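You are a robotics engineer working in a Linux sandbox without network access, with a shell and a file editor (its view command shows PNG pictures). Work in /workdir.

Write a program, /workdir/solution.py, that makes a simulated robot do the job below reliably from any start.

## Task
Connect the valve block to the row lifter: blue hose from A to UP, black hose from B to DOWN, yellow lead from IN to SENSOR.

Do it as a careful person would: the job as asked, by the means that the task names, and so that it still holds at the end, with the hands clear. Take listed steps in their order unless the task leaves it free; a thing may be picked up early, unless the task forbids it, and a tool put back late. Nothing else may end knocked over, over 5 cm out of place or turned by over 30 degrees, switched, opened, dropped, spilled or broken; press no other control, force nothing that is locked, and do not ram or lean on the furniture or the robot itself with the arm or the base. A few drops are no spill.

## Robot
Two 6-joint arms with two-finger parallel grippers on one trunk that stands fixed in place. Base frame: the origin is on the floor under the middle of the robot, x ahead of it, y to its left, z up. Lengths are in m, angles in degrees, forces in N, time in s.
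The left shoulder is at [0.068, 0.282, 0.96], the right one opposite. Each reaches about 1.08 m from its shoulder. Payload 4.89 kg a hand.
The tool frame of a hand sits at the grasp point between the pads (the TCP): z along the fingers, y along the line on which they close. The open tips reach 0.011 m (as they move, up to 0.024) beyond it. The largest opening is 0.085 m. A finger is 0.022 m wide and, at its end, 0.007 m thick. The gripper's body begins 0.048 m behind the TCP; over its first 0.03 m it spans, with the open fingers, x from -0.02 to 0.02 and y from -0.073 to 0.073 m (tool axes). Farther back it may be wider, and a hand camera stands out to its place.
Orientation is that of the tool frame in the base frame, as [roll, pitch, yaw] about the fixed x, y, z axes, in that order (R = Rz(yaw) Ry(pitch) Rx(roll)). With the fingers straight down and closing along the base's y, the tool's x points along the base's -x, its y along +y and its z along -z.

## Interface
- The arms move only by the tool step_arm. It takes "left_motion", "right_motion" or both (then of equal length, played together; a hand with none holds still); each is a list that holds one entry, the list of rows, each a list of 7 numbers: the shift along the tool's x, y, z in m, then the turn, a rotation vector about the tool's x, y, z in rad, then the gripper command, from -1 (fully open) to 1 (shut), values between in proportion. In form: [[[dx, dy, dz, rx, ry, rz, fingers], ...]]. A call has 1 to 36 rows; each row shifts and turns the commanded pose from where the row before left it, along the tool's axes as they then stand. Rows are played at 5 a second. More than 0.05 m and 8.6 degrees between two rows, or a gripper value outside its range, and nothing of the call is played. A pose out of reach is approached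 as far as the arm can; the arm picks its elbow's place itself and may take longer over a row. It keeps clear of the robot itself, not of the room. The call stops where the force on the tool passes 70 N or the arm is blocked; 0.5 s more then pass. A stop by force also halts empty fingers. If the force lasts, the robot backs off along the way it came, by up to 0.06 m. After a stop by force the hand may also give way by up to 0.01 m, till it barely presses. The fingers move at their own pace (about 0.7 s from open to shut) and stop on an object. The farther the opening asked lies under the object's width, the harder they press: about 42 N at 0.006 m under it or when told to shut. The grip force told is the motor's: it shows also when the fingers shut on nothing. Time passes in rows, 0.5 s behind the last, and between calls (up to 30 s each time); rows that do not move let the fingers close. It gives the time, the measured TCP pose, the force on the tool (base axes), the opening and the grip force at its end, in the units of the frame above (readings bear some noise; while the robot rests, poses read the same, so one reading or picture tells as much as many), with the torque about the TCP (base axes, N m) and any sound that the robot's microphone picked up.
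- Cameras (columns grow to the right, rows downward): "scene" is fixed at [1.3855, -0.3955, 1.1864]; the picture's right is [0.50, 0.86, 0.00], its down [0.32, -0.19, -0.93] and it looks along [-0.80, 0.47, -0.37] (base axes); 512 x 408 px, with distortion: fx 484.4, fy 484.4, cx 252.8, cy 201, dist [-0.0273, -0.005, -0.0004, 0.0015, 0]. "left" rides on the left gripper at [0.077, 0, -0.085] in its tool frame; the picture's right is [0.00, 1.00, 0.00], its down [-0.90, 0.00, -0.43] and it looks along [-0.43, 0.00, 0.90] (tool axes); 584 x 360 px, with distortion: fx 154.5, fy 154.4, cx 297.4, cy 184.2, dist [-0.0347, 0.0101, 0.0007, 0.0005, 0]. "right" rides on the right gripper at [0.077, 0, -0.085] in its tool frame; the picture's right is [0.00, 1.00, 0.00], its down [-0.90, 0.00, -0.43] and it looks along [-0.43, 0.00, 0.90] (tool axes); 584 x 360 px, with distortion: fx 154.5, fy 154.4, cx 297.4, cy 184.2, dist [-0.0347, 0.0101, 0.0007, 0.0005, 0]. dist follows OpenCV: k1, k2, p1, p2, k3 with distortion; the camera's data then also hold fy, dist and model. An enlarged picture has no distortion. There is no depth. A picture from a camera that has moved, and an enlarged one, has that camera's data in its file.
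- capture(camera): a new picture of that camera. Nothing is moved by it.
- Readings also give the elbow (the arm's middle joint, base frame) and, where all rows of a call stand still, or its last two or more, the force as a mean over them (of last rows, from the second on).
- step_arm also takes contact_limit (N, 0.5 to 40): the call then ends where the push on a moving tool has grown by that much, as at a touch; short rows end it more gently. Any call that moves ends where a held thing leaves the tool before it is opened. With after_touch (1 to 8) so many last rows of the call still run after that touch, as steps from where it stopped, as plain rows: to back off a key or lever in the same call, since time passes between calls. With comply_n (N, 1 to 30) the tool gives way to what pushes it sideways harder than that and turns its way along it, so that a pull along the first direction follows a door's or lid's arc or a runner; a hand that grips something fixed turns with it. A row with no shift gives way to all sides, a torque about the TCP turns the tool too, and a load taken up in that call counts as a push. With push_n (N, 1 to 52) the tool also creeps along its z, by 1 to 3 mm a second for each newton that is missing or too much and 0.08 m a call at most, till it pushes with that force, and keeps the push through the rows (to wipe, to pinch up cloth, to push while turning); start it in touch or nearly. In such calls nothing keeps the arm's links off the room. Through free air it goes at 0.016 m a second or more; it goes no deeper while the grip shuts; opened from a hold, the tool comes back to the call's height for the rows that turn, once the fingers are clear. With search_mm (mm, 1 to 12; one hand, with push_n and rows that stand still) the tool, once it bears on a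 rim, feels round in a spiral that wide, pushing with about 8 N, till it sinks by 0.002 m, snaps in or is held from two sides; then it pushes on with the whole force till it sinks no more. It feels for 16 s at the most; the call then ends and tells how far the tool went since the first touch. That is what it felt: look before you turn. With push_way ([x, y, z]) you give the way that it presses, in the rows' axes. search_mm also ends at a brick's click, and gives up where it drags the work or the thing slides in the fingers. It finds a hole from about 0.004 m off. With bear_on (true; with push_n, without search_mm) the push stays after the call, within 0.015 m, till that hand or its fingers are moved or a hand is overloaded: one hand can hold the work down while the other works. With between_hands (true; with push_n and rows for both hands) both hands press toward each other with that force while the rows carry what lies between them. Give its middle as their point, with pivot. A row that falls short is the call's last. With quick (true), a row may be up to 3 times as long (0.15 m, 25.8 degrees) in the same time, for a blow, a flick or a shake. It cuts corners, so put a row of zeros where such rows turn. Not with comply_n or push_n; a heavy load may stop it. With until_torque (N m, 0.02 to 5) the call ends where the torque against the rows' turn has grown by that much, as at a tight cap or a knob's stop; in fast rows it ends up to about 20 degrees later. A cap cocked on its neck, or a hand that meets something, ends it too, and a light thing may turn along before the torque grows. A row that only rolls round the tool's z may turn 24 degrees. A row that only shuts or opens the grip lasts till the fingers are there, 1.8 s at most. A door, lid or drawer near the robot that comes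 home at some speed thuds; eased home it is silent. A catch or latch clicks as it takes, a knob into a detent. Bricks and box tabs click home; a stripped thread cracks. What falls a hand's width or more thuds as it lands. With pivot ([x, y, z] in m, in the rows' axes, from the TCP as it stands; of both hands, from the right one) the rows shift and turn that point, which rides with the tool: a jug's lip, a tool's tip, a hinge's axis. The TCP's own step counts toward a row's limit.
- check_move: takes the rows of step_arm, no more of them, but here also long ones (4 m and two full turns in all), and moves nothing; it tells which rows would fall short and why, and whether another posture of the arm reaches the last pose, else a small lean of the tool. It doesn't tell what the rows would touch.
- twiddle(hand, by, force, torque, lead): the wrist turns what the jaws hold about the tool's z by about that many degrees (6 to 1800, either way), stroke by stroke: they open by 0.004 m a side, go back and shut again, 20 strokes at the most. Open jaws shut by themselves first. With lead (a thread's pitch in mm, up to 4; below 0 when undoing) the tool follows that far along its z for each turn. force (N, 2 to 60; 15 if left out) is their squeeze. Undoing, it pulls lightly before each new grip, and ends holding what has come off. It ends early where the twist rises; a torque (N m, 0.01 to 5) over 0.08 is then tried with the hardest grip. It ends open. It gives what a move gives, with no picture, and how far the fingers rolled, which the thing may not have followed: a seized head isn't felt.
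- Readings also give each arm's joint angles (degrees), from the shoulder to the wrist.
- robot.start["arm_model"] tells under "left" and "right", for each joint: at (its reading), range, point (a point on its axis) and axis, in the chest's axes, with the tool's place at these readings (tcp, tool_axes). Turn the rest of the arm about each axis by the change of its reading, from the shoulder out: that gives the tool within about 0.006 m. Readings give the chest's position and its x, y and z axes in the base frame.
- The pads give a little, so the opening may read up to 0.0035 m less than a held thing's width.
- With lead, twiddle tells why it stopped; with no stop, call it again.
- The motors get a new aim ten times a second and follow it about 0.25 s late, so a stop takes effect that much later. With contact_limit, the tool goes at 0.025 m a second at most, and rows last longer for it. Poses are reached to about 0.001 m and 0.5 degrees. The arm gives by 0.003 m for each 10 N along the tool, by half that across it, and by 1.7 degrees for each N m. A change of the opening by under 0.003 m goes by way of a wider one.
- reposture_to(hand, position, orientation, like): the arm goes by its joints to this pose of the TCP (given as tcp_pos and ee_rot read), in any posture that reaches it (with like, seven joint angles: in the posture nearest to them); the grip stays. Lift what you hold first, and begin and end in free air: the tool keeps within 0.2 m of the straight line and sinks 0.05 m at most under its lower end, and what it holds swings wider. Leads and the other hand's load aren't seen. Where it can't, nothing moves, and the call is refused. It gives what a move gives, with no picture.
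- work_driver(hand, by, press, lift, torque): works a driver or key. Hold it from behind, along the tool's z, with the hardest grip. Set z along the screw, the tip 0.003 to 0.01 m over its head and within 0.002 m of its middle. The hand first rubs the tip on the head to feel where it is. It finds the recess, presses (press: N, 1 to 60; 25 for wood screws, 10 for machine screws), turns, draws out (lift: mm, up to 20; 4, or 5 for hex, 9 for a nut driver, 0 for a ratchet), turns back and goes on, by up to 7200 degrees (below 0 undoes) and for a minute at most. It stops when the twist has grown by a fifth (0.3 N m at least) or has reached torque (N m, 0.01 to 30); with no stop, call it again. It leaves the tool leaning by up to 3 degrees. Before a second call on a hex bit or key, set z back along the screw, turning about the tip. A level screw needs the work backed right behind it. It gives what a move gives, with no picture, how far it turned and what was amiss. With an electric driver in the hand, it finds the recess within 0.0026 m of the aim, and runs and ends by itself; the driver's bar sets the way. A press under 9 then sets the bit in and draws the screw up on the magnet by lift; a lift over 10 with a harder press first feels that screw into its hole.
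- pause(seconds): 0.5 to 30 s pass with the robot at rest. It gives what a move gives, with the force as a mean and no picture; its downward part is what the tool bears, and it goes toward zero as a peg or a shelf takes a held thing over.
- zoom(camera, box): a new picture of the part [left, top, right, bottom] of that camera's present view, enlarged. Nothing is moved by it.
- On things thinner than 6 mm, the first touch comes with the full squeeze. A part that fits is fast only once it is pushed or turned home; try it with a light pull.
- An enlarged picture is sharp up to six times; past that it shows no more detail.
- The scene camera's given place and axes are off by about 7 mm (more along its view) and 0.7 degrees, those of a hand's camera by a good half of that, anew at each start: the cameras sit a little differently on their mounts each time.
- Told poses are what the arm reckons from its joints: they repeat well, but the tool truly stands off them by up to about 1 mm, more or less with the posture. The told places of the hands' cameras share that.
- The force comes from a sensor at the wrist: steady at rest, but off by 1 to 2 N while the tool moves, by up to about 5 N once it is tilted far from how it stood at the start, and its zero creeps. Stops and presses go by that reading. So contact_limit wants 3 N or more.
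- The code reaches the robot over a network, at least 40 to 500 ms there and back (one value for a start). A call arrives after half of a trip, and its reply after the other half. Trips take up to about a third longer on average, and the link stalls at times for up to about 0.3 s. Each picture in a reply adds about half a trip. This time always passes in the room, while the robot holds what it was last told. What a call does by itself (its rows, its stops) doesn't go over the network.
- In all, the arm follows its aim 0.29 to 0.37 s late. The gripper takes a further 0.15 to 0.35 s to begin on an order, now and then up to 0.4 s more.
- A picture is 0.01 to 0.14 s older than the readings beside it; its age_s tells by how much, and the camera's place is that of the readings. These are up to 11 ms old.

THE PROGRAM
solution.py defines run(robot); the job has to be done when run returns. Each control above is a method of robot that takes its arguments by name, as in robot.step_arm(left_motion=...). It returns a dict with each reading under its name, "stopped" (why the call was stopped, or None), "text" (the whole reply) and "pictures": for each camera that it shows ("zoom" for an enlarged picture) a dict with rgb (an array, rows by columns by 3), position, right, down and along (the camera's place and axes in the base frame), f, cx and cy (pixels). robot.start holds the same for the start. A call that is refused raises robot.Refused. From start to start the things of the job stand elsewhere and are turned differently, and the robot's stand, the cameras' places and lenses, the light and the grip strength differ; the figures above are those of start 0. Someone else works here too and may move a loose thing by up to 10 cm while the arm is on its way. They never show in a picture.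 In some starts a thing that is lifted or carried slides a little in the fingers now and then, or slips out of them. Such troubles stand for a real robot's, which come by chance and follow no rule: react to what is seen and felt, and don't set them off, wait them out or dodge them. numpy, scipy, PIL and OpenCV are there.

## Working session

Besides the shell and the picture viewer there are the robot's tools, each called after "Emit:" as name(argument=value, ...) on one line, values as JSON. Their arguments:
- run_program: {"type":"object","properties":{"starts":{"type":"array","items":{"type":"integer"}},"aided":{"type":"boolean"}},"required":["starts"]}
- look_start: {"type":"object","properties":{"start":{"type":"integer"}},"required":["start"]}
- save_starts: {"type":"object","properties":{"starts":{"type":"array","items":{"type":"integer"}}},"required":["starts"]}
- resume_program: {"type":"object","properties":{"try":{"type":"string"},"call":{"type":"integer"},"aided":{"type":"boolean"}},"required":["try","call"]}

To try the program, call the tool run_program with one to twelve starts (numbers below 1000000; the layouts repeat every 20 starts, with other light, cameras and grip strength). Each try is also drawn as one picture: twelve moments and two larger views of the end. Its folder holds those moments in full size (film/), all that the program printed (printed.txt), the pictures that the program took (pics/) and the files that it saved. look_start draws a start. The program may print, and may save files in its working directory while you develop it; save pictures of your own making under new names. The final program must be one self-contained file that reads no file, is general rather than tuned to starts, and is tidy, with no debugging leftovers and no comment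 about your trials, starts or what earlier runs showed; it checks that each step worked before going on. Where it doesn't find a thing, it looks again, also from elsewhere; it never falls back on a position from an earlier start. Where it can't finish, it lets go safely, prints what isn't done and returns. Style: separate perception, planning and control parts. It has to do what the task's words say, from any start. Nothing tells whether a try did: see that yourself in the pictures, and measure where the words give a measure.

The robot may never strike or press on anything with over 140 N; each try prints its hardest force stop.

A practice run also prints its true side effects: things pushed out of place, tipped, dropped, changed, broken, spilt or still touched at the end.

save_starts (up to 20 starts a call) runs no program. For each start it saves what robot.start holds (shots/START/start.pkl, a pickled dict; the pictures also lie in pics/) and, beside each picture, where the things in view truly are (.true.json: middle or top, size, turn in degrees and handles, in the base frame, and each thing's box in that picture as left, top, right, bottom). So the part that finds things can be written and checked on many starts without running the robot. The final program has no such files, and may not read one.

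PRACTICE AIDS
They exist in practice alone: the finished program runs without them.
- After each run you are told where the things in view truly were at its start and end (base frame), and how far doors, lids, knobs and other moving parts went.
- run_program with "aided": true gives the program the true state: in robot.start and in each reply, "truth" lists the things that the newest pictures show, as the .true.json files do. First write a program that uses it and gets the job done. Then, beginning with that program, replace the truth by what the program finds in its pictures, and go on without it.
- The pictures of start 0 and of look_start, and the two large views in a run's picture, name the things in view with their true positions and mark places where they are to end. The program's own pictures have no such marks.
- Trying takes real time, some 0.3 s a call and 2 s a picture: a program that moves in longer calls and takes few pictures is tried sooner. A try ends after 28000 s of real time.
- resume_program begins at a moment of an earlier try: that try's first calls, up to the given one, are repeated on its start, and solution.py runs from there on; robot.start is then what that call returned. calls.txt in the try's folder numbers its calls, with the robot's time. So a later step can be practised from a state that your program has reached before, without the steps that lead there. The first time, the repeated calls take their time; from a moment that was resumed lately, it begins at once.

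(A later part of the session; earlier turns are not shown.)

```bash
        return plug.to_world(list(product((-BODY_LENGTH - BOOT_LENGTH - margin, PIN_LENGTH + margin), (-size, size), (-size, size))))

    def lower_onto(self, tool):
        """Lowers the open fingers by feel; the bench may stop them just short."""
        if not self.hand.move(tool, step=0.004, contact_limit=4.0):
            short = np.linalg.norm(self.hand.tool.origin - tool.origin)
            if short > 0.003:
                raise Trouble(f"the fingers met something {short * 1000:.0f} mm before the grasp")
            self.hand.move(self.hand.aim.shifted(0.001 * UP))

    def close_on_plug(self):
        self.hand.set_opening(0.0)
        if not 2 * BODY_FLAT - 0.002 < self.hand.gap < 2 * BODY_CORNER + 0.0012:
            raise Trouble(f"the fingers closed to {self.hand.gap * 1000:.1f} mm, which is not a plug's width")

    def pick_up(self, colour, picture, plug, grasp):
        """Grasps a lying plug. Returns its frame in the tool's."""
        hand, site = self.hand, self.site
        hand.opening = grasp.opening
        self.go_to(grasp.tool(site, plug).shifted(0.028 * UP))
        close = hand.look(self.around(plug))
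        match, seen = fit_plug([(close, ROOM)], colour, plug, [0.002, 0.002, 0.001, 0.05, 0.04, 0.04],
                               [0.004, 0.004, 0.002, 0.15, 0.1, 0.1])
        if match < self.LYING_MATCH:
            raise Trouble(f"the {colour} plug is no longer where it was seen")
        self.lower_onto(grasp.tool(site, seen))
        self.close_on_plug()
        rise = hand.tool.origin - grasp.tool(site, seen).origin
        return tool_on_plug(site, seen, grasp.tilt, 0.0, grasp.set_back).shifted(rise[2] * UP).inverse() @ seen

    def pull_free(self, colour, plug, port):
        """Draws a plug that can't be grasped where it lies to a better place, by its cable."""
        hand, site = self.hand, self.site
        picture = self.look_down(plug.to_world([-0.09, 0.0, 0.0]), site.bench.heading, 0.26, (0.13, 0.17))
        pull = picture and plan_pull(hand.arm, site, self.filled_ports, plug, trace_cable(picture, site, plug, colour),
                                     find_clutter(picture, site, plug, colour), port)
        if not pull:
            raise Trouble(f"neither the {colour} plug nor its cable can be grasped")
        hand.opening = CABLE_OPENING
        self.go_to(pull[0].shifted(0.02 * UP))
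        hand.move(pull[0].shifted(-0.003 * UP), step=0.002, contact_limit=3.5)
        hand.move(hand.aim.shifted(0.0005 * UP))
        hand.set_opening(0.0)
        if not 0.0012 < hand.gap < 2 * CABLE_RADIUS + 0.003:
            raise Trouble(f"the fingers closed to {hand.gap * 1000:.1f} mm, which is not a cable's width")
        hand.move(*pull[1:], step=0.005, contact_limit=5.0)
        hand.set_opening(CABLE_OPENING)

    # -- Plugging in -------------------------------------------------------------------

    def carry(self, port, held):
        """Brings a held plug in line before a port, over the other leads."""
        hand, site = self.hand, self.site
        start, goal = hand.aim, tool_at_port(port, held, -STAND_OFF)
        for height in (self.CARRY_HEIGHT, self.SAFE_HEIGHT):
            lifted, over = (tool.shifted((height - site.height(tool.to_world(held.origin))) * UP) for tool in (start, goal))
            if all(clearance(site, [], tool, 2 * BODY_CORNER) > 0.004 and block_distance(site, self.around(tool @ held, 0.0)).min() > 0.004
                   for tool in hand.way(lifted, over, 0.01)):
                break
        hand.travel(lifted, over, goal, step=0.015)

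    def see_held(self, colour, held):
        """Measures how the plug sits in the fingers now."""
        hand = self.hand
        if not 2 * BODY_FLAT - 0.002 < hand.gap < 2 * BODY_CORNER + 0.0012:
            raise Trouble(f"the {colour} plug has left the fingers")
        picture = hand.look(self.around(hand.tool @ held, 0.01))
        views = [(picture, picture.told @ hand.mount.inverse())]
        rolled = np.radians(30.0) if hand.gap < BODY_FLAT + BODY_CORNER else 0.0
        lean = np.degrees(np.arctan2(held.axes[2, 0], -held.axes[0, 0]))
        guess = Frame(held.origin * [1, 0, 1], Frame.tool(np.zeros(3), 0.0, lean).axes.T).nudged([0, 0, 0, rolled, 0, 0])
        match, seen = max((fit_plug(views, colour, guess, np.array([0.002, 0.001, 0.0015, 0.1, 0.06, 0.015]) * [wide, 1, wide, 1, wide, 1],
                                    [0.012, 0.002, 0.012, 0.3, 0.4, 0.025]) for wide in (1, 3)), key=lambda fit: fit[0])
        if match < self.HELD_MATCH:
            raise Trouble(f"the {colour} plug was not made out in the fingers")
        return seen

    def push_home(self, port):
        """Pushes the held plug into the port, feeling for the hole if need be. Returns whether it clicked."""
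        hand = self.hand
        way = [float(value) for value in hand.aim.axes.T @ port.axes[:, 0]]
        hand.play([hand.row()] * 3, push_n=16.0, search_mm=5.0, push_way=way)
        hand.aim = hand.tool
        return hand.heard_click()

    def insert(self, colour, port, held):
        """Lines the held plug up by sight and pushes it in till it clicks."""
        hand, site = self.hand, self.site
        for _ in range(3):
            held = self.see_held(colour, held)
            if not can_insert(hand.arm, site, self.filled_ports, port, held) and not self.may_start(port, held):
                raise Trouble(f"the {colour} plug sits too badly in the fingers")
            hand.travel(tool_at_port(port, held, -PIN_LENGTH - 0.005), step=0.008)
            hand.move(tool_at_port(port, held, -PIN_LENGTH / 2), step=0.002, contact_limit=5.0)
            clicked = self.push_home(port)
            if clicked or port.to_local(hand.tool.to_world(held.origin))[0] > -PIN_LENGTH / 2:
                return clicked
            hand.travel(tool_at_port(port, held, -STAND_OFF), step=0.008)
        raise Trouble(f"the {colour} plug did not go into its port")

    def may_start(self, port, held):
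        """Whether a plug that is held too far forward to go home can at least be set into its port."""
        tool = tool_at_port(port, held, -0.005)
        return clearance(self.site, self.filled_ports, tool, RELEASE_OPENING) > 0 and self.hand.arm.reaches(tool)

    def let_go(self):
        """Opens the fingers a little and draws them off upward."""
        hand = self.hand
        hand.set_opening(RELEASE_OPENING)
        hand.aim = hand.tool
        hand.travel(hand.aim.nudged([0.0, 0.0, -0.03, 0.0, 0.0, 0.0]), step=0.015)

    def see_in_port(self, colour, port):
        """The frame of the plug of a colour that sticks in a port, or None."""
        hand, site = self.hand, self.site
        picture = hand.look(self.around(port.shifted(-0.005 * port.axes[:, 0]), 0.008))
        mask = colour_masks(picture, site.bench)[colour]
        fits = [fit_plug([(picture, ROOM)], colour, port.nudged([-0.003, 0, 0, roll, 0, 0]),
                         [0.004, 0.0006, 0.0008, 0.12, 0.04, 0.02], [0.015, 0.001, 0.0015, 0.4, 0.15, 0.06])
                for roll in (0.0, np.radians(30.0))]
        match, plug = max(fits, key=lambda fit: fit[0])
        core = plug.to_world([[(x, y, 0.004) for x in np.linspace(-0.02, -0.003, 6)] for y in (-0.003, 0.0, 0.003)])
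        return plug if match > self.HELD_MATCH and picture.sample(core, mask).mean() > 0.6 else None

    def tilt_for(self, port):
        for tilt in TILTS:
            if can_insert(self.hand.arm, self.site, [], port, tool_on_plug(self.site, port, tilt).inverse() @ port):
                return tilt
        raise Trouble(f"the {self.hand.side} hand does not reach the port")

    def visit_port(self, colour, port):
        """Goes over a port and looks what sticks in it."""
        self.hand.opening = RELEASE_OPENING + 0.01
        self.go_to(tool_on_plug(self.site, port, self.tilt_for(port)).nudged([0.0, 0.0, -0.035, 0.0, 0.0, 0.0]))
        return self.see_in_port(colour, port)

    def push_again(self, port, plug):
        """Takes hold of a plug that sticks half in its port and pushes it home."""
        tool = tool_on_plug(self.site, plug, self.tilt_for(port), port.heading - plug.heading, 0.002)
        self.hand.travel(tool.nudged([0.0, 0.0, -0.025, 0.0, 0.0, 0.0]))
        self.lower_onto(tool)
        self.close_on_plug()
        return self.push_home(port)

    def put_down(self):
        """Frees the hand after a mishap: what it holds in the air is laid on the bench first."""
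        hand, site = self.hand, self.site
        hand.aim = hand.tool
        if hand.opening == 0.0 and hand.gap > 0.003 and site.height(hand.aim.origin) > 0.035:
            depth = site.bench.to_local(hand.aim.origin)[0]
            clear = hand.aim.shifted(min(-0.075 - depth, 0.0) * site.bench.axes[:, 0])
            hand.move(clear, step=0.005, contact_limit=7.0)
            if np.linalg.norm(hand.tool.origin - clear.origin) < 0.005:
                hand.move(Frame(site.at_height(clear.origin, 0.02), clear.axes), step=0.005, contact_limit=4.0)
        if hand.opening < RELEASE_OPENING:
            hand.set_opening(RELEASE_OPENING)
        self.rise()

    # -- The whole ---------------------------------------------------------------------

    def try_to_connect(self, colour, name, look_first):
        """One go at a port. Returns whether its plug is home."""
        if not can_serve(self.hand.arm, self.site, self.site.ports[name]):
            self.change_hands()
        port = self.site.ports[name]
        stuck = self.visit_port(colour, port) if look_first else None
        if stuck:
            if port.to_local(stuck.origin)[0] > -0.0012:
                return True
            clicked = self.push_again(port, stuck)
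        else:
            picture, plug = self.locate(colour, port)
            clutter = find_clutter(picture, self.site, plug, colour)
            grasp = plan_grasp(self.hand.arm, self.site, self.filled_ports, plug, clutter, port)
            if grasp is None:
                other = self.hands[self.hand is self.hands[0]]
                if plan_grasp(other.arm, self.site, self.filled_ports, plug, clutter, port):
                    self.change_hands()
                else:
                    self.pull_free(colour, plug, port)
                return False
            held = self.pick_up(colour, picture, plug, grasp)
            self.carry(port, held)
            self.touched.add(name)
            clicked = self.insert(colour, port, held)
        self.let_go()
        seated = self.see_in_port(colour, port)
        return clicked and (seated is None or port.to_local(seated.origin)[0] > -0.0025)

    def connect(self, colour, name):
        self.touched = getattr(self, "touched", set())
        for _ in range(self.ATTEMPTS):
            try:
                if self.try_to_connect(colour, name, name in self.touched):
                    self.filled.add(name)
                    return
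            except Trouble as trouble:
                print(f"{colour} to {name}: {trouble}")
                self.put_down()

    def withdraw(self):
        if self.hand.side in self.sites:
            self.put_down()
            entry = self.site.bench.to_world([-0.2, 0.0, 0.33])
            self.hand.travel(Frame.tool(entry, heading_of(entry - self.hand.arm.base), 0.0))


def run(robot):
    job = Job(robot)
    plugs = [(colour, name) for colour, *names in CONNECTIONS for name in names]
    try:
        job.survey()
        for colour, name in plugs:
            job.connect(colour, name)
        job.withdraw()
    except (Trouble, robot.Refused) as trouble:
        print(f"Stopped: {trouble}")
    missing = [f"{colour} to {name}" for colour, name in plugs if name not in job.filled]
    print("Not done: " + ", ".join(missing) if missing else "All six plugs are home.")
EOF
python3 - <<'EOF'
s=open('30_hand.py').read()
a=s.index("    def move(self"); b=s.index("    def travel(self")
s=s[:a]+'''    def way(self, start, goal, step):
        """Poses on the straight way from a start to a goal, at most a step and a row's turn apart."""
        first, last = [np.array([*pose.origin, self.arm.unwound(heading_and_tilt(pose)[0], pose.origin),
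                                 heading_and_tilt(pose)[1]]) for pose in (start, goal)]
        count = max(np.linalg.norm((last - first)[:3]) / step, np.linalg.norm((last - first)[3:]) / 7.0, 1)
        return [Frame.tool(values[:3], *values[3:]) for values in np.linspace(first, last, int(np.ceil(count)) + 1)[1:]]

    def move(self, *goals, step=0.04, **options):
        """Goes through the goals on straight lines; returns whether nothing stopped it."""
        rows = []
        for goal in goals:
            for pose in self.way(self.aim, goal, step):
                change = self.aim.inverse() @ pose
                rows.append(self.row([*change.origin, *Rotation.from_matrix(change.axes).as_rotvec()]))
                self.aim = pose
        return self.play(rows + [self.row()] * self.SETTLING_ROWS, **options)

'''+s[b:]
s=s.replace('''    def row(self,''','''    def heard_click(self):
        return any(word in str(self.reply.get("heard", "")) for word in ("snap", "click"))

    def row(self,''')
open('30_hand.py','w').write(s)
s=open('11_blocks.py').read()
s=s.replace('''    if not all(scores):
        raise Trouble("a port was not seen")''','''    if not all(scores):
        return None''').replace('''        raise Trouble("a port's label could not be read")''','''        return None''').replace("bears each name, read from the labels.","bears each name, or None if a label is unclear.")
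open('11_blocks.py','w').write(s)
EOF
cd /workdir && cat > d_log.py <<'EOF'

# ---- development wrapper ----
import pickle, os, time, traceback, json
_LOG=[]; _PICS=[]; _FITS=[]; _STATE={}
def _log(*a): _LOG.append(' '.join(str(x) for x in a))
def _fmt(f): return f"{np.round(f.origin*1000,1).tolist()} {np.round(Rotation.from_matrix(f.axes).as_euler('xyz',degrees=True),1).tolist()}"
def _pid(p):
    for i,q in enumerate(_PICS):
        if q is p: return i
    _PICS.append(p); return len(_PICS)-1
_fit=fit_plug
def fit_plug(views,colour,guess,spread,doubt):
    import sys
    m,f=_fit(views,colour,guess,spread,doubt)
    fr=sys._getframe(1); who=fr.f_code.co_name
    if who.startswith('<'): who=fr.f_back.f_code.co_name
    _FITS.append((who,colour,_pid(views[0][0]),m,[(x.origin,x.axes) for x in (views[0][1],guess,f)]))
    _log(f'   fit {who} {colour} pic{_pid(views[0][0])} m={m:.2f}',_fmt(f),'| vs guess',_fmt(guess.inverse()@f)); return m,f
_zoom=Hand.zoom
def _z(self,lo,hi):
    p=_zoom(self,lo,hi); _pid(p); return p
Hand.zoom=_z
_play=Hand.play
def _p(self,rows,**o):
    ok=_play(self,rows,**o); r=self.reply
    ex=[l for l in r['text'].split('\n') if l.startswith(('heard','the '))]
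    _log(f"  t={r['t']} {self.side} n={len(rows)} {list(o)} {r[self.side+'_tcp_pos']} ht={np.round(heading_and_tilt(self.tool),1).tolist()} F={r[self.side+'_wrist_force']} gap={self.gap}",(r['stopped'] or '')[:110],ex or '')
    return ok
Hand.play=_p
def _wrap(name):
    f=globals()[name]
    def g(*a,**k):
        r=f(*a,**k)
        if name=='find_plugs': _log('   find',a[2],'pic',_pid(a[0]),[_fmt(x) for x in r])
        elif name=='plan_grasp': _log('   grasp',r,'clutter',len(a[4]))
        elif name=='plan_pull': _log('   pull',r and (_fmt(r[0]),_fmt(r[-1])),'path',len(a[4]))
        elif name=='adjust_blocks_and_mount': _log('   adjust',len(a[0]),np.round(r[0]*1000,1),[_fmt(b) for b in r[1]],round(r[2]*1000,2))
        return r
    globals()[name]=g
for _n in ('find_plugs','plan_grasp','plan_pull','adjust_blocks_and_mount'): _wrap(_n)
def _wrapm(name):
    f=getattr(Job,name)
    def g(self,*a,**k):
        _STATE['job']=self
        _log(name.upper(),[x for x in a if isinstance(x,(str,bool))])
        try: return f(self,*a,**k)
        except Trouble as t:
            _log('!!',name,t); raise
    setattr(Job,name,g)
for _n in ('survey','try_to_connect','pick_up','pull_free','carry','insert','let_go','put_down','change_hands','push_again','visit_port'): _wrapm(_n)
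_run=run
def run(robot):
    t0=time.time()
    try: _run(robot)
    finally:
        job=_STATE.get('job')
        open('log.txt','w').write('\n'.join(_LOG)+f'\nreal {time.time()-t0:.0f}\n')
        pickle.dump(dict(pics=[(p.rgb.astype('u1'),p.told.origin,p.told.axes,p.focal,p.centre,p.mount_error) for p in _PICS],fits=_FITS,
            sites={k:([(b.origin,b.heading) for b in s.blocks],s.port_indices) for k,s in job.sites.items()}),open('log.pkl','wb'))
EOF
./build.sh d_log.py && python3 -m pyflakes core.py 2>/dev/null; python3 -c "import core"; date
```

```text
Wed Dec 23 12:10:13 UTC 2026
```

Emit:
run_program(starts=[4])

```text
start 4: the program ran to its end; ended at 540 s after 261 calls; force stops 0; side effects: none; picture: runs/007_start4/film.png
truly, at the start (base frame, m): blue air hose middle [0.517, -0.218, 0.722]; blue hose plug middle [0.382, -0.021, 0.727], turned 10.0 degrees; blue hose plug middle [0.709, -0.36, 0.727], turned -102.0 degrees; black air hose middle [0.481, -0.093, 0.722]; black hose plug middle [0.351, 0.108, 0.727], turned 8.0 degrees; black hose plug middle [0.669, -0.24, 0.727], turned -104.0 degrees; yellow sensor lead middle [0.56, 0.009, 0.722]; yellow lead plug middle [0.461, 0.226, 0.727], turned 0.0 degrees; yellow lead plug middle [0.725, -0.164, 0.727], turned -112.0 degrees; hook-up chart middle [0.854, 0.114, 0.853], turned -57.0 degrees; new cartridge middle [1.01, -0.397, 0.768], turned -45.0 degrees
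truly, at the end (base frame, m): blue air hose middle [0.583, -0.077, 0.736]; blue hose plug middle [0.51, 0.107, 0.758], turned -45.0 degrees; blue hose plug middle [0.77, -0.155, 0.758], turned -47.0 degrees; black air hose middle [0.56, -0.104, 0.736]; black hose plug middle [0.545, 0.071, 0.758], turned -44.0 degrees; black hose plug middle [0.735, -0.12, 0.758], turned -47.0 degrees; yellow sensor lead middle [0.592, -0.04, 0.722]; yellow lead plug middle [0.465, 0.169, 0.727], turned 27.0 degrees; yellow lead plug middle [0.751, -0.191, 0.727], turned -88.0 degrees
yellow to IN: neither the yellow plug nor its cable can be grasped
yellow to IN: neither the yellow plug nor its cable can be grasped
yellow to IN: neither the yellow plug nor its cable can be grasped
yellow to IN: neither the yellow plug nor its cable can be grasped
yellow to IN: neither the yellow plug nor its cable can be grasped
yellow to IN: neither the yellow plug nor its cable can be grasped
yellow to IN: neither the yellow plug nor its cable can be grasped
yellow to SENSOR: neither the yellow plug nor its cable can be grasped
yellow to SENSOR: neither the yellow plug nor its cable can be grasped
yellow to SENSOR: neither the yellow plug nor its cable can be grasped
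yellow to SENSOR: neither the yellow plug nor its cable can be grasped
yellow to SENSOR: neither the yellow plug nor its cable can be grasped
yellow to SENSOR: neither the yellow plug nor its cable can be grasped
yellow to SENSOR: neither the yellow plug nor its cable can be grasped
yellow to SENSOR: neither the yellow plug nor its cable can be grasped
Not done: yellow to IN, yellow to SENSOR
```

```bash
cd /workdir; cat src/00_head.py src/10_picture.py src/11_blocks.py
```

```text
"""Connects the valve block to the row lifter with two hoses and a sensor lead.

The file has four parts: the shapes of the things, perception (pictures to poses),
planning (reach, clearance, choice of grasp) and control (hands and the job's steps).
Lengths are in m, angles in degrees and forces in N.
"""
from dataclasses import dataclass
from functools import cached_property
from itertools import product

import cv2
import numpy as np
from scipy import ndimage
from scipy.optimize import least_squares, linear_sum_assignment
from scipy.spatial.transform import Rotation

# ======================================================================================
# The job and the shapes of its things
# ======================================================================================

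CONNECTIONS = (("blue", "A", "UP"), ("black", "B", "DOWN"), ("yellow", "IN", "SENSOR"))
PORT_NAMES = ("A", "B", "IN", "UP", "DOWN", "SENSOR")

PORT_PITCH = 0.050            # between neighbouring ports of a block
PORT_HEIGHT = 0.038           # above the bench
HOLE_RADIUS = 0.004

# A block's frame sits in its middle port: x into the port, y to the left. The boxes hold
# its body, its foot, the parts on its top, and the chart behind it.
BLOCK_BOXES = (((0.0, -0.088, -0.04), (0.06, 0.088, 0.037)),
               ((-0.007, -0.103, -0.04), (0.07, 0.103, -0.027)),
               ((0.0, -0.112, 0.037), (0.06, 0.112, 0.072)),
               ((0.065, -0.18, -0.04), (0.4, 0.18, 0.12)),
               ((0.11, -0.18, 0.12), (0.4, 0.18, 0.24)))

# A plug is a hexagonal body with a pin in front and a black boot behind. Its frame sits
# in the middle of the body's front: x along the pin, z up while it lies on the bench.
BODY_LENGTH = 0.028
BODY_FLAT = 0.0075            # from the axis to a flat
BODY_CORNER = 0.00866         # from the axis to a corner
PIN_LENGTH = 0.013
PIN_RADIUS = {"blue": 0.003, "black": 0.003, "yellow": 0.004}
BOOT_LENGTH = 0.008
BOOT_RADII = (0.0055, 0.0034)
CABLE_RADIUS = 0.002

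FINGER_HALF_WIDTH = 0.011
FINGER_THICKNESS = 0.0075
FULL_OPENING = 0.0853

UP = np.array([0.0, 0.0, 1.0])


class Trouble(Exception):
    """A step did not work; the message says what was seen or felt."""


def direction(heading):
    """The level unit vector of a heading."""
    angle = np.radians(heading)
    return np.array([np.cos(angle), np.sin(angle), 0.0])


def heading_of(vector):
    return float(np.degrees(np.arctan2(vector[1], vector[0])))


def wrap(angle):
    return (angle + 180.0) % 360.0 - 180.0


def grid(xs, ys):
    """All pairs (x, y) as an array of shape (len(ys), len(xs), 2)."""
    return np.stack(np.meshgrid(xs, ys), axis=-1)


@dataclass(frozen=True)
class Frame:
    """A rigid frame: its origin, and its axes as the columns of a matrix."""
    origin: np.ndarray
    axes: np.ndarray

    @staticmethod
    def level(origin, heading):
        return Frame(np.asarray(origin, float), Rotation.from_euler("z", heading, degrees=True).as_matrix())

    @staticmethod
    def tool(origin, heading, tilt):
        """A tool with its fingers down, closing across the heading, and its wrist leaning
        back from the heading by the tilt. The camera is on the rear side."""
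        return Frame(np.asarray(origin, float),
                     Rotation.from_euler("ZY", [heading, 180.0 - tilt], degrees=True).as_matrix())

    @property
    def heading(self):
        """The heading of the x axis."""
        return heading_of(self.axes[:, 0])

    def to_world(self, points):
        return np.asarray(points) @ self.axes.T + self.origin

    def to_local(self, points):
        return (np.asarray(points) - self.origin) @ self.axes

    def __matmul__(self, other):
        return Frame(self.to_world(other.origin), self.axes @ other.axes)

    def inverse(self):
        return Frame(-self.origin @ self.axes, self.axes.T)

    def shifted(self, shift):
        """The frame moved by a shift given in the outer axes."""
        return Frame(self.origin + shift, self.axes)

    def nudged(self, change):
        """The frame moved by a shift and a rotation vector (rad), both in its own axes."""
        return self @ Frame(np.asarray(change[:3], float), Rotation.from_rotvec(change[3:]).as_matrix())


ROOM = Frame(np.zeros(3), np.eye(3))


def heading_and_tilt(tool):
    """The inverse of Frame.tool."""
    heading = heading_of(tool.axes[:, 1]) - 90.0
    fingers = tool.axes[:, 2]
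    return wrap(heading), float(np.degrees(np.arctan2(fingers @ direction(heading), -fingers[2])))


def fingertip_reach(gap):
    """How far the fingertips stand beyond the TCP at an opening."""
    return np.sqrt(0.0575 ** 2 - (gap / 2 - 0.0055) ** 2) - 0.0331


# ======================================================================================
# Perception
# ======================================================================================

@dataclass
class Picture:
    """An enlarged picture, free of distortion. The camera's axes are right, down, along."""
    rgb: np.ndarray
    told: Frame                   # the camera's place as the robot tells it
    focal: float
    centre: np.ndarray
    mount_error: np.ndarray       # from the told to the true camera, as for Frame.nudged

    def __post_init__(self):
        self.camera = self.told.nudged(self.mount_error)
        self.grey = self.rgb.mean(axis=2)

    @staticmethod
    def from_reply(data, mount_error):
        axes = Rotation.from_matrix(np.column_stack([data["right"], data["down"], data["along"]])).as_matrix()
        return Picture(np.asarray(data["rgb"], np.float32), Frame(np.asarray(data["position"], float), axes),
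                       data["f"], np.array([data["cx"], data["cy"]]), mount_error)

    @cached_property
    def edges(self):
        return edge_field(self)

    def project(self, points, camera=None):
        local = (camera or self.camera).to_local(points)
        return local[..., :2] / np.maximum(local[..., 2:], 1e-6) * self.focal + self.centre

    def rays(self, pixels):
        flat = (np.asarray(pixels, float) - self.centre) / self.focal
        return np.concatenate([flat, np.ones_like(flat[..., :1])], axis=-1) @ self.camera.axes.T

    def covers(self, points, border=2):
        pixels = self.project(points)
        return np.all((pixels >= border) & (pixels <= np.array(self.grey.shape[::-1]) - 1 - border), axis=-1)

    def sample(self, points, image):
        """The image's values at a two-dimensional array of points in the room."""
        return sample_pixels(image, self.project(points))


def sample_pixels(image, pixels):
    pixels = np.clip(pixels, -1e4, 1e4).astype(np.float32)
    return cv2.remap(image, pixels, None, cv2.INTER_LINEAR, borderMode=cv2.BORDER_REPLICATE)


def blur(image, sigma):
    return cv2.GaussianBlur(image, (0, 0), sigma)


def correlation(values, pattern):
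    """The normalised correlation along the last axis."""
    values = values - values.mean(axis=-1, keepdims=True)
    pattern = pattern - pattern.mean()
    return values @ pattern / (np.linalg.norm(values, axis=-1) * np.linalg.norm(pattern) + 1e-9)


# -- Blocks ----------------------------------------------------------------------------

PORT_OFFSETS = np.array([[0.0, PORT_PITCH, 0.0], [0.0, 0.0, 0.0], [0.0, -PORT_PITCH, 0.0]])


def ports_of(block):
    """The frames of a block's ports, from left to right."""
    return [Frame(origin, block.axes) for origin in block.to_world(PORT_OFFSETS)]


def face_points(flat):
    """Points of a block's face from (to the right, up), in the block's frame."""
    return np.stack([np.zeros_like(flat[..., 0]), -flat[..., 0], flat[..., 1]], axis=-1)


def face_pattern():
    """Points on a face with the brightness expected there: holes, labels and name plate."""
    spots = []
    for port in (-PORT_PITCH, 0.0, PORT_PITCH):
        for angle in np.arange(0.0, 360.0, 45.0):
            x, y, _ = direction(angle)
            spots.append((port + 0.0015 * x, 0.0015 * y, 0.0))
            spots.append((port + 0.0085 * x, 0.0085 * y, 1.0))
        spots += [(port + x, y, 1.3) for x in (-0.0072, 0.0072) for y in (0.0165, 0.0275)]
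    for x in np.linspace(-0.043, 0.043, 12):
        spots += [(x, -0.0165, 0.25), (x, -0.0255, 0.25), (x, -0.0115, 1.0)]
    spots += [(x, y, 1.0) for x in (-0.066, -0.025, 0.025, 0.066) for y in (-0.006, 0.0, 0.006)]
    spots += [(x, y, 0.9) for x in (-0.066, -0.058, 0.058, 0.066) for y in (-0.017, -0.023)]
    spots = np.array(spots)
    return face_points(spots[:, :2]), spots[:, 2]


def dark_spots(picture, count=90):
    """The pixels of small dark spots that are brighter all round."""
    log = np.log(picture.grey + 8.0)
    found = []
    for sigma in (0.9, 1.5, 2.5, 4.0, 6.5):
        inner = blur(log, sigma * 0.7)
        around = [ndimage.shift(inner, np.round(2.8 * sigma * direction(angle)[:2]), order=0, mode="nearest")
                  for angle in range(0, 360, 45)]
        contrast = np.min(around, axis=0) - inner
        bowl = blur(log, sigma * 1.6) - blur(log, sigma)
        peaks = (bowl == ndimage.maximum_filter(bowl, size=5)) & (contrast > 0.15)
        peaks[[0, -1], :] = peaks[:, [0, -1]] = False
        for row, column in zip(*np.nonzero(peaks)):
            pixel = (column + parabola_top(bowl[row, column - 1:column + 2]),
                     row + parabola_top(bowl[row - 1:row + 2, column]))
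            found.append((contrast[row, column], sigma, pixel))
    spots = []
    for _, sigma, pixel in sorted(found, reverse=True):
        if len(spots) < count and all(np.hypot(*np.subtract(pixel, other)) > 2 * sigma for other in spots):
            spots.append(pixel)
    return np.array(spots).reshape(-1, 2)


def parabola_top(values):
    """Where the parabola through three values has its top, from the middle one."""
    bend = values[0] - 2 * values[1] + values[2]
    return float(0.5 * (values[0] - values[2]) / bend) if bend < 0 else 0.0


def find_blocks(picture):
    """The blocks whose faces the picture shows. Any two dark spots may be the outer holes:
    being level and a known way apart, they fix a pose, which the face's pattern tests."""
    rays = picture.rays(dark_spots(picture))
    rays = rays[rays[:, 2] < -0.1]
    rays = rays / -rays[:, 2:]
    points, brightness = face_pattern()
    poses = []
    for left, right in product(rays, rays):
        if left[0] * right[1] - left[1] * right[0] >= 0:
            continue
        drop = 2 * PORT_PITCH / np.linalg.norm(left - right)
        if 0.03 < drop < 0.8:
            poses.append(Frame.level(picture.camera.origin + drop * (left + right) / 2,
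                                     heading_of(left - right) - 90.0))
    if not poses:
        return []
    world = np.array([pose.to_world(points) for pose in poses])
    scores = correlation(picture.sample(world, picture.grey), brightness) * picture.covers(world).all(axis=1)
    blocks = []
    for index in np.argsort(-scores)[:np.count_nonzero(scores > 0.8)]:
        pose = poses[index]
        if (all(np.linalg.norm(pose.origin - other.origin) > 0.1 for other in blocks)
                and sum(hole_pixel(picture, port) is not None for port in ports_of(pose)) >= 2):
            blocks.append(pose)
    return blocks


def hole_pixel(picture, port):
    """The pixel of the middle of the hole expected at a port's frame, or None."""
    step = 0.0002
    flat = grid(np.arange(-40, 41) * step, np.arange(-40, 41) * step)
    points = port.to_world(face_points(flat))
    if not picture.covers(points).all():
        return None
    patch = picture.sample(points, picture.grey)
    dark, bright = np.percentile(patch, [4, 70])
    darkness = np.clip(2 * (bright - patch) / (bright - dark + 1e-6) - 0.5, 0, 1)
    labels, _ = ndimage.label(darkness > 0.5)
    blob = labels == np.argmax(np.bincount(labels[labels > 0], minlength=2))
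    radius = np.sqrt(blob.sum() / np.pi) * step
    if dark > 0.7 * bright or abs(radius - HOLE_RADIUS) > 0.0012:
        return None
    middle = np.average(flat.reshape(-1, 2), axis=0, weights=(darkness * ndimage.binary_dilation(blob, iterations=3)).ravel())
    if np.linalg.norm(flat[blob] - middle, axis=1).max() > radius + 0.0009:
        return None
    return picture.project(port.to_world(face_points(middle)))


def sight_holes(picture, blocks):
    """Sightings (picture, block index, port index, port's frame, pixel) of roughly known blocks."""
    sightings = []
    for seen in find_blocks(picture):
        for index, block in enumerate(blocks):
            if np.linalg.norm(seen.origin - block.origin) < 0.045:
                sightings += [(picture, index, port, frame, hole_pixel(picture, frame))
                              for port, frame in enumerate(ports_of(seen))]
    return [sighting for sighting in sightings if sighting[-1] is not None]


def adjust_blocks_and_mount(sightings, blocks):
    """Fits the blocks' poses and the error of the camera's mount to sightings of the holes.
    Returns them with the typical misfit, as a length at the holes."""
    def unpack(values):
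        return values[:6], [Frame.level(row[:3], np.degrees(row[3])) for row in values[6:].reshape(-1, 4)]

    def misfits(values):
        mount_error, frames = unpack(values)
        rows = []
        for picture, block, port, _, pixel in sightings:
            hole = frames[block].to_world(PORT_OFFSETS[port])
            scale = np.linalg.norm(hole - picture.told.origin) / picture.focal
            rows.append((picture.project(hole, picture.told.nudged(mount_error)) - pixel) * scale)
        return np.ravel(rows)

    def residuals(values):
        return np.concatenate([misfits(values) / 0.0002, values[:3] / 0.005, values[3:6] / 0.007,
                               (values[6:] - first[6:]) / 0.1])

    first = np.concatenate([np.zeros(6)] + [[*block.origin, np.radians(block.heading)] for block in blocks])
    best = least_squares(residuals, first, x_scale=0.001, loss="soft_l1", f_scale=2.0).x
    return *unpack(best), float(np.sqrt(np.mean(misfits(best) ** 2)))


def ink_shape(ink):
    """A word's ink, cropped and brought to a fixed size, and its width over its height."""
    rows, columns = np.nonzero(ink > 0.5)
    if len(rows) < 20:
        return np.zeros(48 * 16), 0.1
    crop = ink[rows.min():rows.max() + 1, columns.min():columns.max() + 1].astype(np.float32)
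    return blur(cv2.resize(crop, (48, 16), interpolation=cv2.INTER_AREA), 1.0).ravel(), crop.shape[1] / crop.shape[0]


def label_scores(picture, port):
    """How well the label over a port matches each of the port names."""
    flat = grid(np.arange(-0.0235, 0.0235, 0.0002), np.arange(0.0288, 0.0152, -0.0002))
    patch = picture.sample(port.to_world(face_points(flat)), picture.grey)
    dark, bright = np.percentile(patch, [2, 60])
    shape, aspect = ink_shape(np.clip((bright - patch) / (bright - dark + 1e-6), 0, 1))
    scores = []
    for name in PORT_NAMES:
        canvas = np.zeros((120, 480), np.uint8)
        cv2.putText(canvas, name, (20, 95), cv2.FONT_HERSHEY_SIMPLEX, 3.0, 1, 11)
        drawn, drawn_aspect = ink_shape(canvas)
        scores.append(correlation(shape, drawn) - 0.7 * abs(np.log(aspect / drawn_aspect)))
    return np.array(scores)


def read_port_names(sightings):
    """The index (three to a block) of the port that bears each name, or None if a label is unclear."""
    scores = [[] for _ in PORT_NAMES]
    for picture, block, port, frame, _ in sightings:
        scores[3 * block + port].append(label_scores(picture, frame))
    if not all(scores):
        return None
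    table = np.array([np.max(rows, axis=0) for rows in scores])
    ports, names = linear_sum_assignment(-table)
    if table[ports, names].min() < 0.4:
        return None
    return {PORT_NAMES[name]: port for port, name in zip(ports, names)}


class Site:
    """The blocks, their ports by name and the bench, as one hand's camera measures them.
    The bench's frame lies on the bench between the blocks and has their axes."""

    def __init__(self, blocks, port_indices):
        self.blocks, self.port_indices = blocks, port_indices
        ports = [port for block in blocks for port in ports_of(block)]
        self.ports = {name: ports[index] for name, index in port_indices.items()}
        self.bench = Frame.level(np.mean([block.origin for block in blocks], axis=0) - PORT_HEIGHT * UP,
                                 heading_of(sum(block.axes[:, 0] for block in blocks)))

    def height(self, points):
        return np.asarray(points)[..., 2] - self.bench.origin[2]

    def at_height(self, point, height):
        return np.array([point[0], point[1], self.bench.origin[2] + height])


def box_distance(points, low, high):
    """The distance of points from a box; below zero inside it."""
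    outside = np.maximum(np.subtract(low, points), np.subtract(points, high))
    return np.linalg.norm(np.maximum(outside, 0), axis=-1) + np.minimum(outside.max(axis=-1), 0)


def block_distance(site, points):
    """The distance of points from the blocks and from the space behind them, where the chart stands."""
    return np.min([box_distance(block.to_local(points), *box) for block in site.blocks for box in BLOCK_BOXES], axis=0)
```

```bash
cd /workdir; cat src/12_plugs.py src/20_arm.py
```

```text
# -- Leads and plugs -------------------------------------------------------------------

def colour_masks(picture, bench):
    """How blue, yellow and black each pixel is (0 to 1), judged against the bench's colour."""
    points = bench_points(bench, (-0.2, -0.4), (-0.02, 0.4), 0.004, 0.0)
    smooth = blur(picture.rgb, 0.7)
    seen = picture.sample(points, smooth)[picture.covers(points)]
    if len(seen) < 100:
        seen = smooth.reshape(-1, 3)
    ratio = (smooth + 4) / (np.median(seen[seen.sum(axis=1) >= np.median(seen.sum(axis=1))], axis=0) + 4)
    blueness = (ratio[..., 2] - ratio[..., 0]) / (ratio[..., 2] + ratio[..., 0] + 0.25)
    masks = {"blue": np.clip((blueness - 0.22) / 0.14, 0, 1), "yellow": np.clip((-blueness - 0.18) / 0.14, 0, 1)}
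    masks["black"] = np.clip((0.52 - ratio[..., 1]) / 0.14, 0, 1) * (1 - masks["blue"]) * (1 - masks["yellow"])
    return masks


def bench_points(bench, low, high, step, height):
    """A grid of points at a height over the bench, between two corners in its frame."""
    flat = grid(np.arange(low[0], high[0], step), np.arange(low[1], high[1], step))
    return bench.to_world(np.dstack([flat, np.full(flat.shape[:2], height)]))


def plug_pattern(picture, masks, colour, origins, headings):
    """How much like a lying plug of a colour the picture looks, for every origin and heading."""
    def share(mask, xs, ys):
        local = np.array([(x, y, 0.0) for x in xs for y in ys])
        offsets = np.array([Frame.level(np.zeros(3), heading).to_world(local) for heading in headings])
        points = origins[:, None, None] + offsets
        return picture.sample(points.reshape(len(origins), -1, 3), mask).reshape(points.shape[:3]).mean(axis=2)

    own = masks[colour]
    body = share(own, np.linspace(-0.025, -0.003, 5), (-0.006, 0.0, 0.006))
    beside = share(own, np.linspace(-0.03, 0.002, 5), (-0.0135, 0.0135))
    ahead = share(own, (0.007, 0.011, 0.016), (-0.005, 0.0, 0.005))
    shoulders = share(own, (-0.036, -0.041), (-0.0075, 0.0075))
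    boot = share(masks["black"], (-0.0325, -0.035), (-0.0015, 0.0015))
    cable = share(own, (-0.04, -0.044, -0.048), (0.0,))
    return 0.6 * body + 0.25 * boot + 0.15 * cable - 0.5 * beside - 0.3 * ahead - 0.2 * shoulders


def find_plugs(picture, site, colour, filled_ports):
    """The rough frames of the plugs of a colour that lie loose on the bench, the best first."""
    bench = site.bench
    known = [port.to_world([-BODY_LENGTH / 2, 0, 0]) for port in filled_ports]
    masks = colour_masks(picture, bench)
    step = 0.002
    points = bench_points(bench, (-0.45, -0.65), (0.15, 0.65), step, BODY_FLAT)
    filled = blur(picture.sample(points, masks[colour]) * picture.covers(points), 0.004 / step)
    labels, count = ndimage.label(filled > 0.7)
    headings = np.arange(0.0, 360.0, 10.0)
    shifts = np.dstack([grid(*[np.arange(-0.022, 0.0221, 0.002)] * 2), np.zeros((23, 23))]).reshape(-1, 3)
    plugs = []
    for label in range(1, count + 1):
        blob = points[labels == label]
        middle = blob.mean(axis=0)
        sight = (middle - picture.camera.origin) / np.linalg.norm(middle - picture.camera.origin)
        if (len(blob) * step ** 2 > 0.0012
                or any(np.linalg.norm(np.cross(point - middle, sight)) < 0.012 for point in known)
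                or block_distance(site, middle - sight * np.linspace(0, 0.15, 30)[:, None]).min() < 0):
            continue
        scores = plug_pattern(picture, masks, colour, middle + shifts, headings)
        place, turn = np.unravel_index(np.argmax(scores), scores.shape)
        if scores[place, turn] > 0.6:
            plugs.append((float(scores[place, turn]), Frame.level(middle + shifts[place], headings[turn])))
    return [plug for _, plug in sorted(plugs, key=lambda plug: -plug[0])]


class Solid:
    """A convex solid round the plug's axis, given by rings (x, radius)."""

    def __init__(self, rings, sides):
        angles = np.arange(sides) * 2 * np.pi / sides
        corners = np.array([[(x, radius * np.cos(angle), radius * np.sin(angle)) for angle in angles] for x, radius in rings])
        following = np.roll(corners, -1, axis=1)
        walls = np.cross(following[:-1] - corners[:-1], corners[1:] - corners[:-1])
        walls /= np.linalg.norm(walls, axis=-1, keepdims=True)
        self.round = sides > 6
        self.corners, self.following, self.walls = corners, following, walls
        self.normals = np.vstack([walls.reshape(-1, 3), [[-1, 0, 0], [1, 0, 0]]])
        self.offsets = np.concatenate([np.sum(walls * corners[:-1], axis=-1).ravel(), [-rings[0][0], rings[-1][0]]])

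    def edges(self, eye):
        """The edges that may show from a point, as (start, end, is on the outline)."""
        facing = self.normals @ eye > self.offsets
        walls = facing[:-2].reshape(self.walls.shape[:2])
        bands = np.vstack([np.full(walls.shape[1], facing[-2]), walls, np.full(walls.shape[1], facing[-1])])
        across = zip(self.corners.reshape(-1, 3), self.following.reshape(-1, 3), (bands[:-1] != bands[1:]).ravel())
        along = zip(self.corners[:-1].reshape(-1, 3), self.corners[1:].reshape(-1, 3),
                    (walls != np.roll(walls, 1, axis=1)).ravel())
        return list(across) + [edge for edge in along if edge[2] or not self.round]

    def hides(self, points, eye):
        slopes = (points - eye) @ self.normals.T
        shares = (self.offsets - self.normals @ eye) / np.where(np.abs(slopes) < 1e-12, 1e-12, slopes)
        enter = np.where(slopes < 0, shares, -np.inf).max(axis=-1)
        leave = np.where(slopes >= 0, shares, np.inf).min(axis=-1)
        return (enter < leave) & (enter < 0.998)


def plug_solids(colour):
    bevel = 0.0008
    body = Solid([(-BODY_LENGTH, BODY_CORNER - bevel), (-BODY_LENGTH + bevel, BODY_CORNER),
                  (-bevel, BODY_CORNER), (0.0, BODY_CORNER - bevel)], 6)
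    boot = Solid([(-BODY_LENGTH - BOOT_LENGTH, BOOT_RADII[1]), (-BODY_LENGTH, BOOT_RADII[0])], 20)
    radius = PIN_RADIUS[colour]
    pin = Solid([(0.0, radius), (PIN_LENGTH - bevel, radius), (PIN_LENGTH, radius - bevel)], 20)
    return body, boot, pin


def plug_edges(solids, eye, spacing=0.001):
    """Points on the plug's visible edges, the edges' directions there, and weights."""
    points, tangents, weights = [], [], []
    for solid, trust in zip(solids, (1.0, 0.6, 0.4)):
        for start, end, outline in solid.edges(eye):
            length = np.linalg.norm(end - start)
            count = max(1, round(length / spacing))
            ring = abs(end[0] - start[0]) < 1e-9
            points.append(start + (np.arange(count)[:, None] + 0.5) / count * (end - start))
            tangents.append(np.tile((end - start) / length, (count, 1)))
            weights.append(np.full(count, trust * length / count * (1.0 if outline else 0.35 if ring else 0.7)))
    points, tangents, weights = np.vstack(points), np.vstack(tangents), np.concatenate(weights)
    shown = ~np.any([solid.hides(points, eye) for solid in solids], axis=0)
    return points[shown], tangents[shown], weights[shown]


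def edge_field(picture):
    """Per pixel the edge's strength times (cos, sin) of twice its normal's angle. Strong and
    faint edges count alike, as long as they stand out from the grain."""
    log = blur(np.log(picture.rgb + 25.0), 1.1)
    gx, gy = cv2.Sobel(log, cv2.CV_32F, 1, 0), cv2.Sobel(log, cv2.CV_32F, 0, 1)
    xx, xy, yy = (gx * gx).sum(axis=2), (gx * gy).sum(axis=2), (gy * gy).sum(axis=2)
    power = xx + yy
    scale = ndimage.maximum_filter(power, size=5) + 6 * np.median(power)
    return np.dstack([xx - yy, 2 * xy]) / scale[..., None]


def fit_plug(views, colour, guess, spread, doubt):
    """Fits a plug's edges to pictures by annealed sampling. `views` pairs each picture with the
    frame in which the guess is meant; `spread` is how far to search and `doubt` how far the
    guess may well be off, both as for Frame.nudged. Returns (match from 0 to 1, frame)."""
    random = np.random.default_rng(0)
    solids = plug_solids(colour)
    cameras = [(picture, (base @ guess).inverse() @ picture.camera) for picture, base in views]

    def matches(changes, mean, softness):
        turns = Rotation.from_rotvec(changes[:, 3:]).as_matrix()
        current = ROOM.nudged(mean)
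        total = np.zeros(len(changes))
        for picture, camera in cameras:
            points, tangents, weights = plug_edges(solids, current.to_local(camera.origin))
            flat = (picture.project(current.to_world(points + 1e-4 * tangents), camera)
                    - picture.project(current.to_world(points), camera))
            weights = weights * np.linalg.norm(flat, axis=1)
            angle = 2 * np.arctan2(flat[:, 0], -flat[:, 1])
            pixels = picture.project(points @ turns.transpose(0, 2, 1) + changes[:, None, :3], camera)
            sigma = softness * picture.focal / np.linalg.norm(camera.origin)
            field = sample_pixels(blur(picture.edges, sigma) * np.hypot(1, sigma / 0.9) if sigma else picture.edges, pixels)
            agreement = np.clip(field[..., 0] * np.cos(angle) + field[..., 1] * np.sin(angle), 0, 1)
            total += agreement @ weights / weights.sum()
        return total / len(cameras)

    mean, covariance = np.zeros(6), np.diag(np.square(spread))
    for softness in (0.0009, 0.0007, 0.0005, 0.0004, 0.0003, 0.0002, 0.00015, 0.0001, 0, 0, 0, 0, 0, 0):
        changes = random.multivariate_normal(mean, covariance, 900)
        worth = matches(changes, mean, softness) - 0.006 * np.sum(np.square(changes / doubt), axis=1)
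        best = changes[np.argsort(-worth)[:45]]
        mean, covariance = best.mean(axis=0), 0.25 * covariance + np.cov(best.T)
    return float(matches(mean[None], mean, 0)[0]), guess.nudged(mean)


def find_clutter(picture, site, plug, colour):
    """Points near a plug where other leads, or other dark things, lie on the bench."""
    anything = np.max(list(colour_masks(picture, site.bench).values()), axis=0)
    points = bench_points(Frame.level(site.at_height(plug.origin, 0), plug.heading),
                          (-0.2, -0.15), (0.08, 0.15), 0.001, 2 * CABLE_RADIUS)
    eye = plug.to_local(picture.camera.origin)
    near = np.linalg.norm(plug.to_local(points), axis=-1) < 0.06
    own = np.zeros(near.shape, bool)
    own[near] = np.any([solid.hides(plug.to_local(points[near]), eye) for solid in plug_solids(colour)], axis=0)
    taken = (picture.sample(points, anything) > 0.6) & picture.covers(points) & ~ndimage.binary_dilation(own, iterations=2)
    return points[ndimage.binary_opening(taken, np.ones((2, 2)))]


def trace_cable(picture, site, plug, colour, step=0.005):
    """Level frames along the cable behind a plug, a step apart, each pointing toward the plug."""
    mask = colour_masks(picture, site.bench)[colour]
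    point = site.at_height(plug.to_world([-BODY_LENGTH - BOOT_LENGTH, 0, 0]), 2 * CABLE_RADIUS)
    heading, path = plug.heading, []
    turns = np.arange(-24.0, 25.0, 3.0)
    while len(path) * step < 0.25:
        probes = np.array([point - np.outer(np.arange(0.003, 0.0151, 0.001), direction(heading + turn)) for turn in turns])
        scores = (picture.sample(probes, mask) * picture.covers(probes)).mean(axis=1) - np.abs(turns) / 300
        if scores.max() < 0.25:
            break
        heading += turns[np.argmax(scores)]
        point = point - step * direction(heading)
        path.append(Frame.level(point, heading))
    return path


# ======================================================================================
# Planning
# ======================================================================================

class Arm:
    """An arm's kinematics, to tell which tool poses it reaches with room to spare."""
    JOINT_MARGIN = 10.0

    def __init__(self, start, side):
        model = start["arm_model"][side]
        chest = Frame(np.array(start["chest position"]), np.array(start["chest axes"]).T)
        moving = np.linalg.norm(model["axis"], axis=1) > 0.5
        axes = np.array(model["axis"])[moving] @ chest.axes.T
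        self.axes = axes / np.linalg.norm(axes, axis=1, keepdims=True)
        self.points = chest.to_world(np.array(model["point"])[moving])
        self.limits = np.array(model["range"])[moving] - np.array(model["at"])[moving, None]
        self.rest = chest @ Frame(np.array(model["tcp"]),
                                  Rotation.from_matrix(np.array(model["tool_axes"]).T).as_matrix())
        self.base = self.points[0]

    def forward(self, turns):
        """The tool and its Jacobian with the joints turned from their start (rad)."""
        carried = Frame(np.zeros(3), np.eye(3))
        axes, points = [], []
        for axis, point, turn in zip(self.axes, self.points, Rotation.from_rotvec(self.axes * turns[:, None]).as_matrix()):
            axes.append(carried.axes @ axis)
            points.append(carried.to_world(point))
            carried = carried @ Frame(point - turn @ point, turn)
        tool = carried @ self.rest
        return tool, np.hstack([np.cross(axes, tool.origin - points), axes]).T

    def unwound(self, heading, position):
        """The heading as the wrist can take it: within half a turn of the way the arm points."""
        outward = heading_of(position - self.base)
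        return outward + wrap(heading - outward)

    def reaches(self, tool):
        heading, tilt = heading_and_tilt(tool)
        heading = self.unwound(heading, tool.origin)
        goals = [Frame.tool(self.rest.origin + share * (tool.origin - self.rest.origin), share * heading, share * tilt)
                 for share in np.linspace(0.125, 1.0, 8)] + [tool] * 12
        turns = np.zeros(len(self.axes))
        for goal in goals:
            now, jacobian = self.forward(turns)
            error = np.concatenate([goal.origin - now.origin, Rotation.from_matrix(goal.axes @ now.axes.T).as_rotvec()])
            if goal is tool and np.abs(error).max() < 5e-4:
                return True
            turns = turns + np.linalg.solve(jacobian.T @ jacobian + 1e-5 * np.eye(len(turns)), jacobian.T @ error)
            turns = np.clip(turns, *np.radians(self.limits + [self.JOINT_MARGIN, -self.JOINT_MARGIN]).T)
        return False
```

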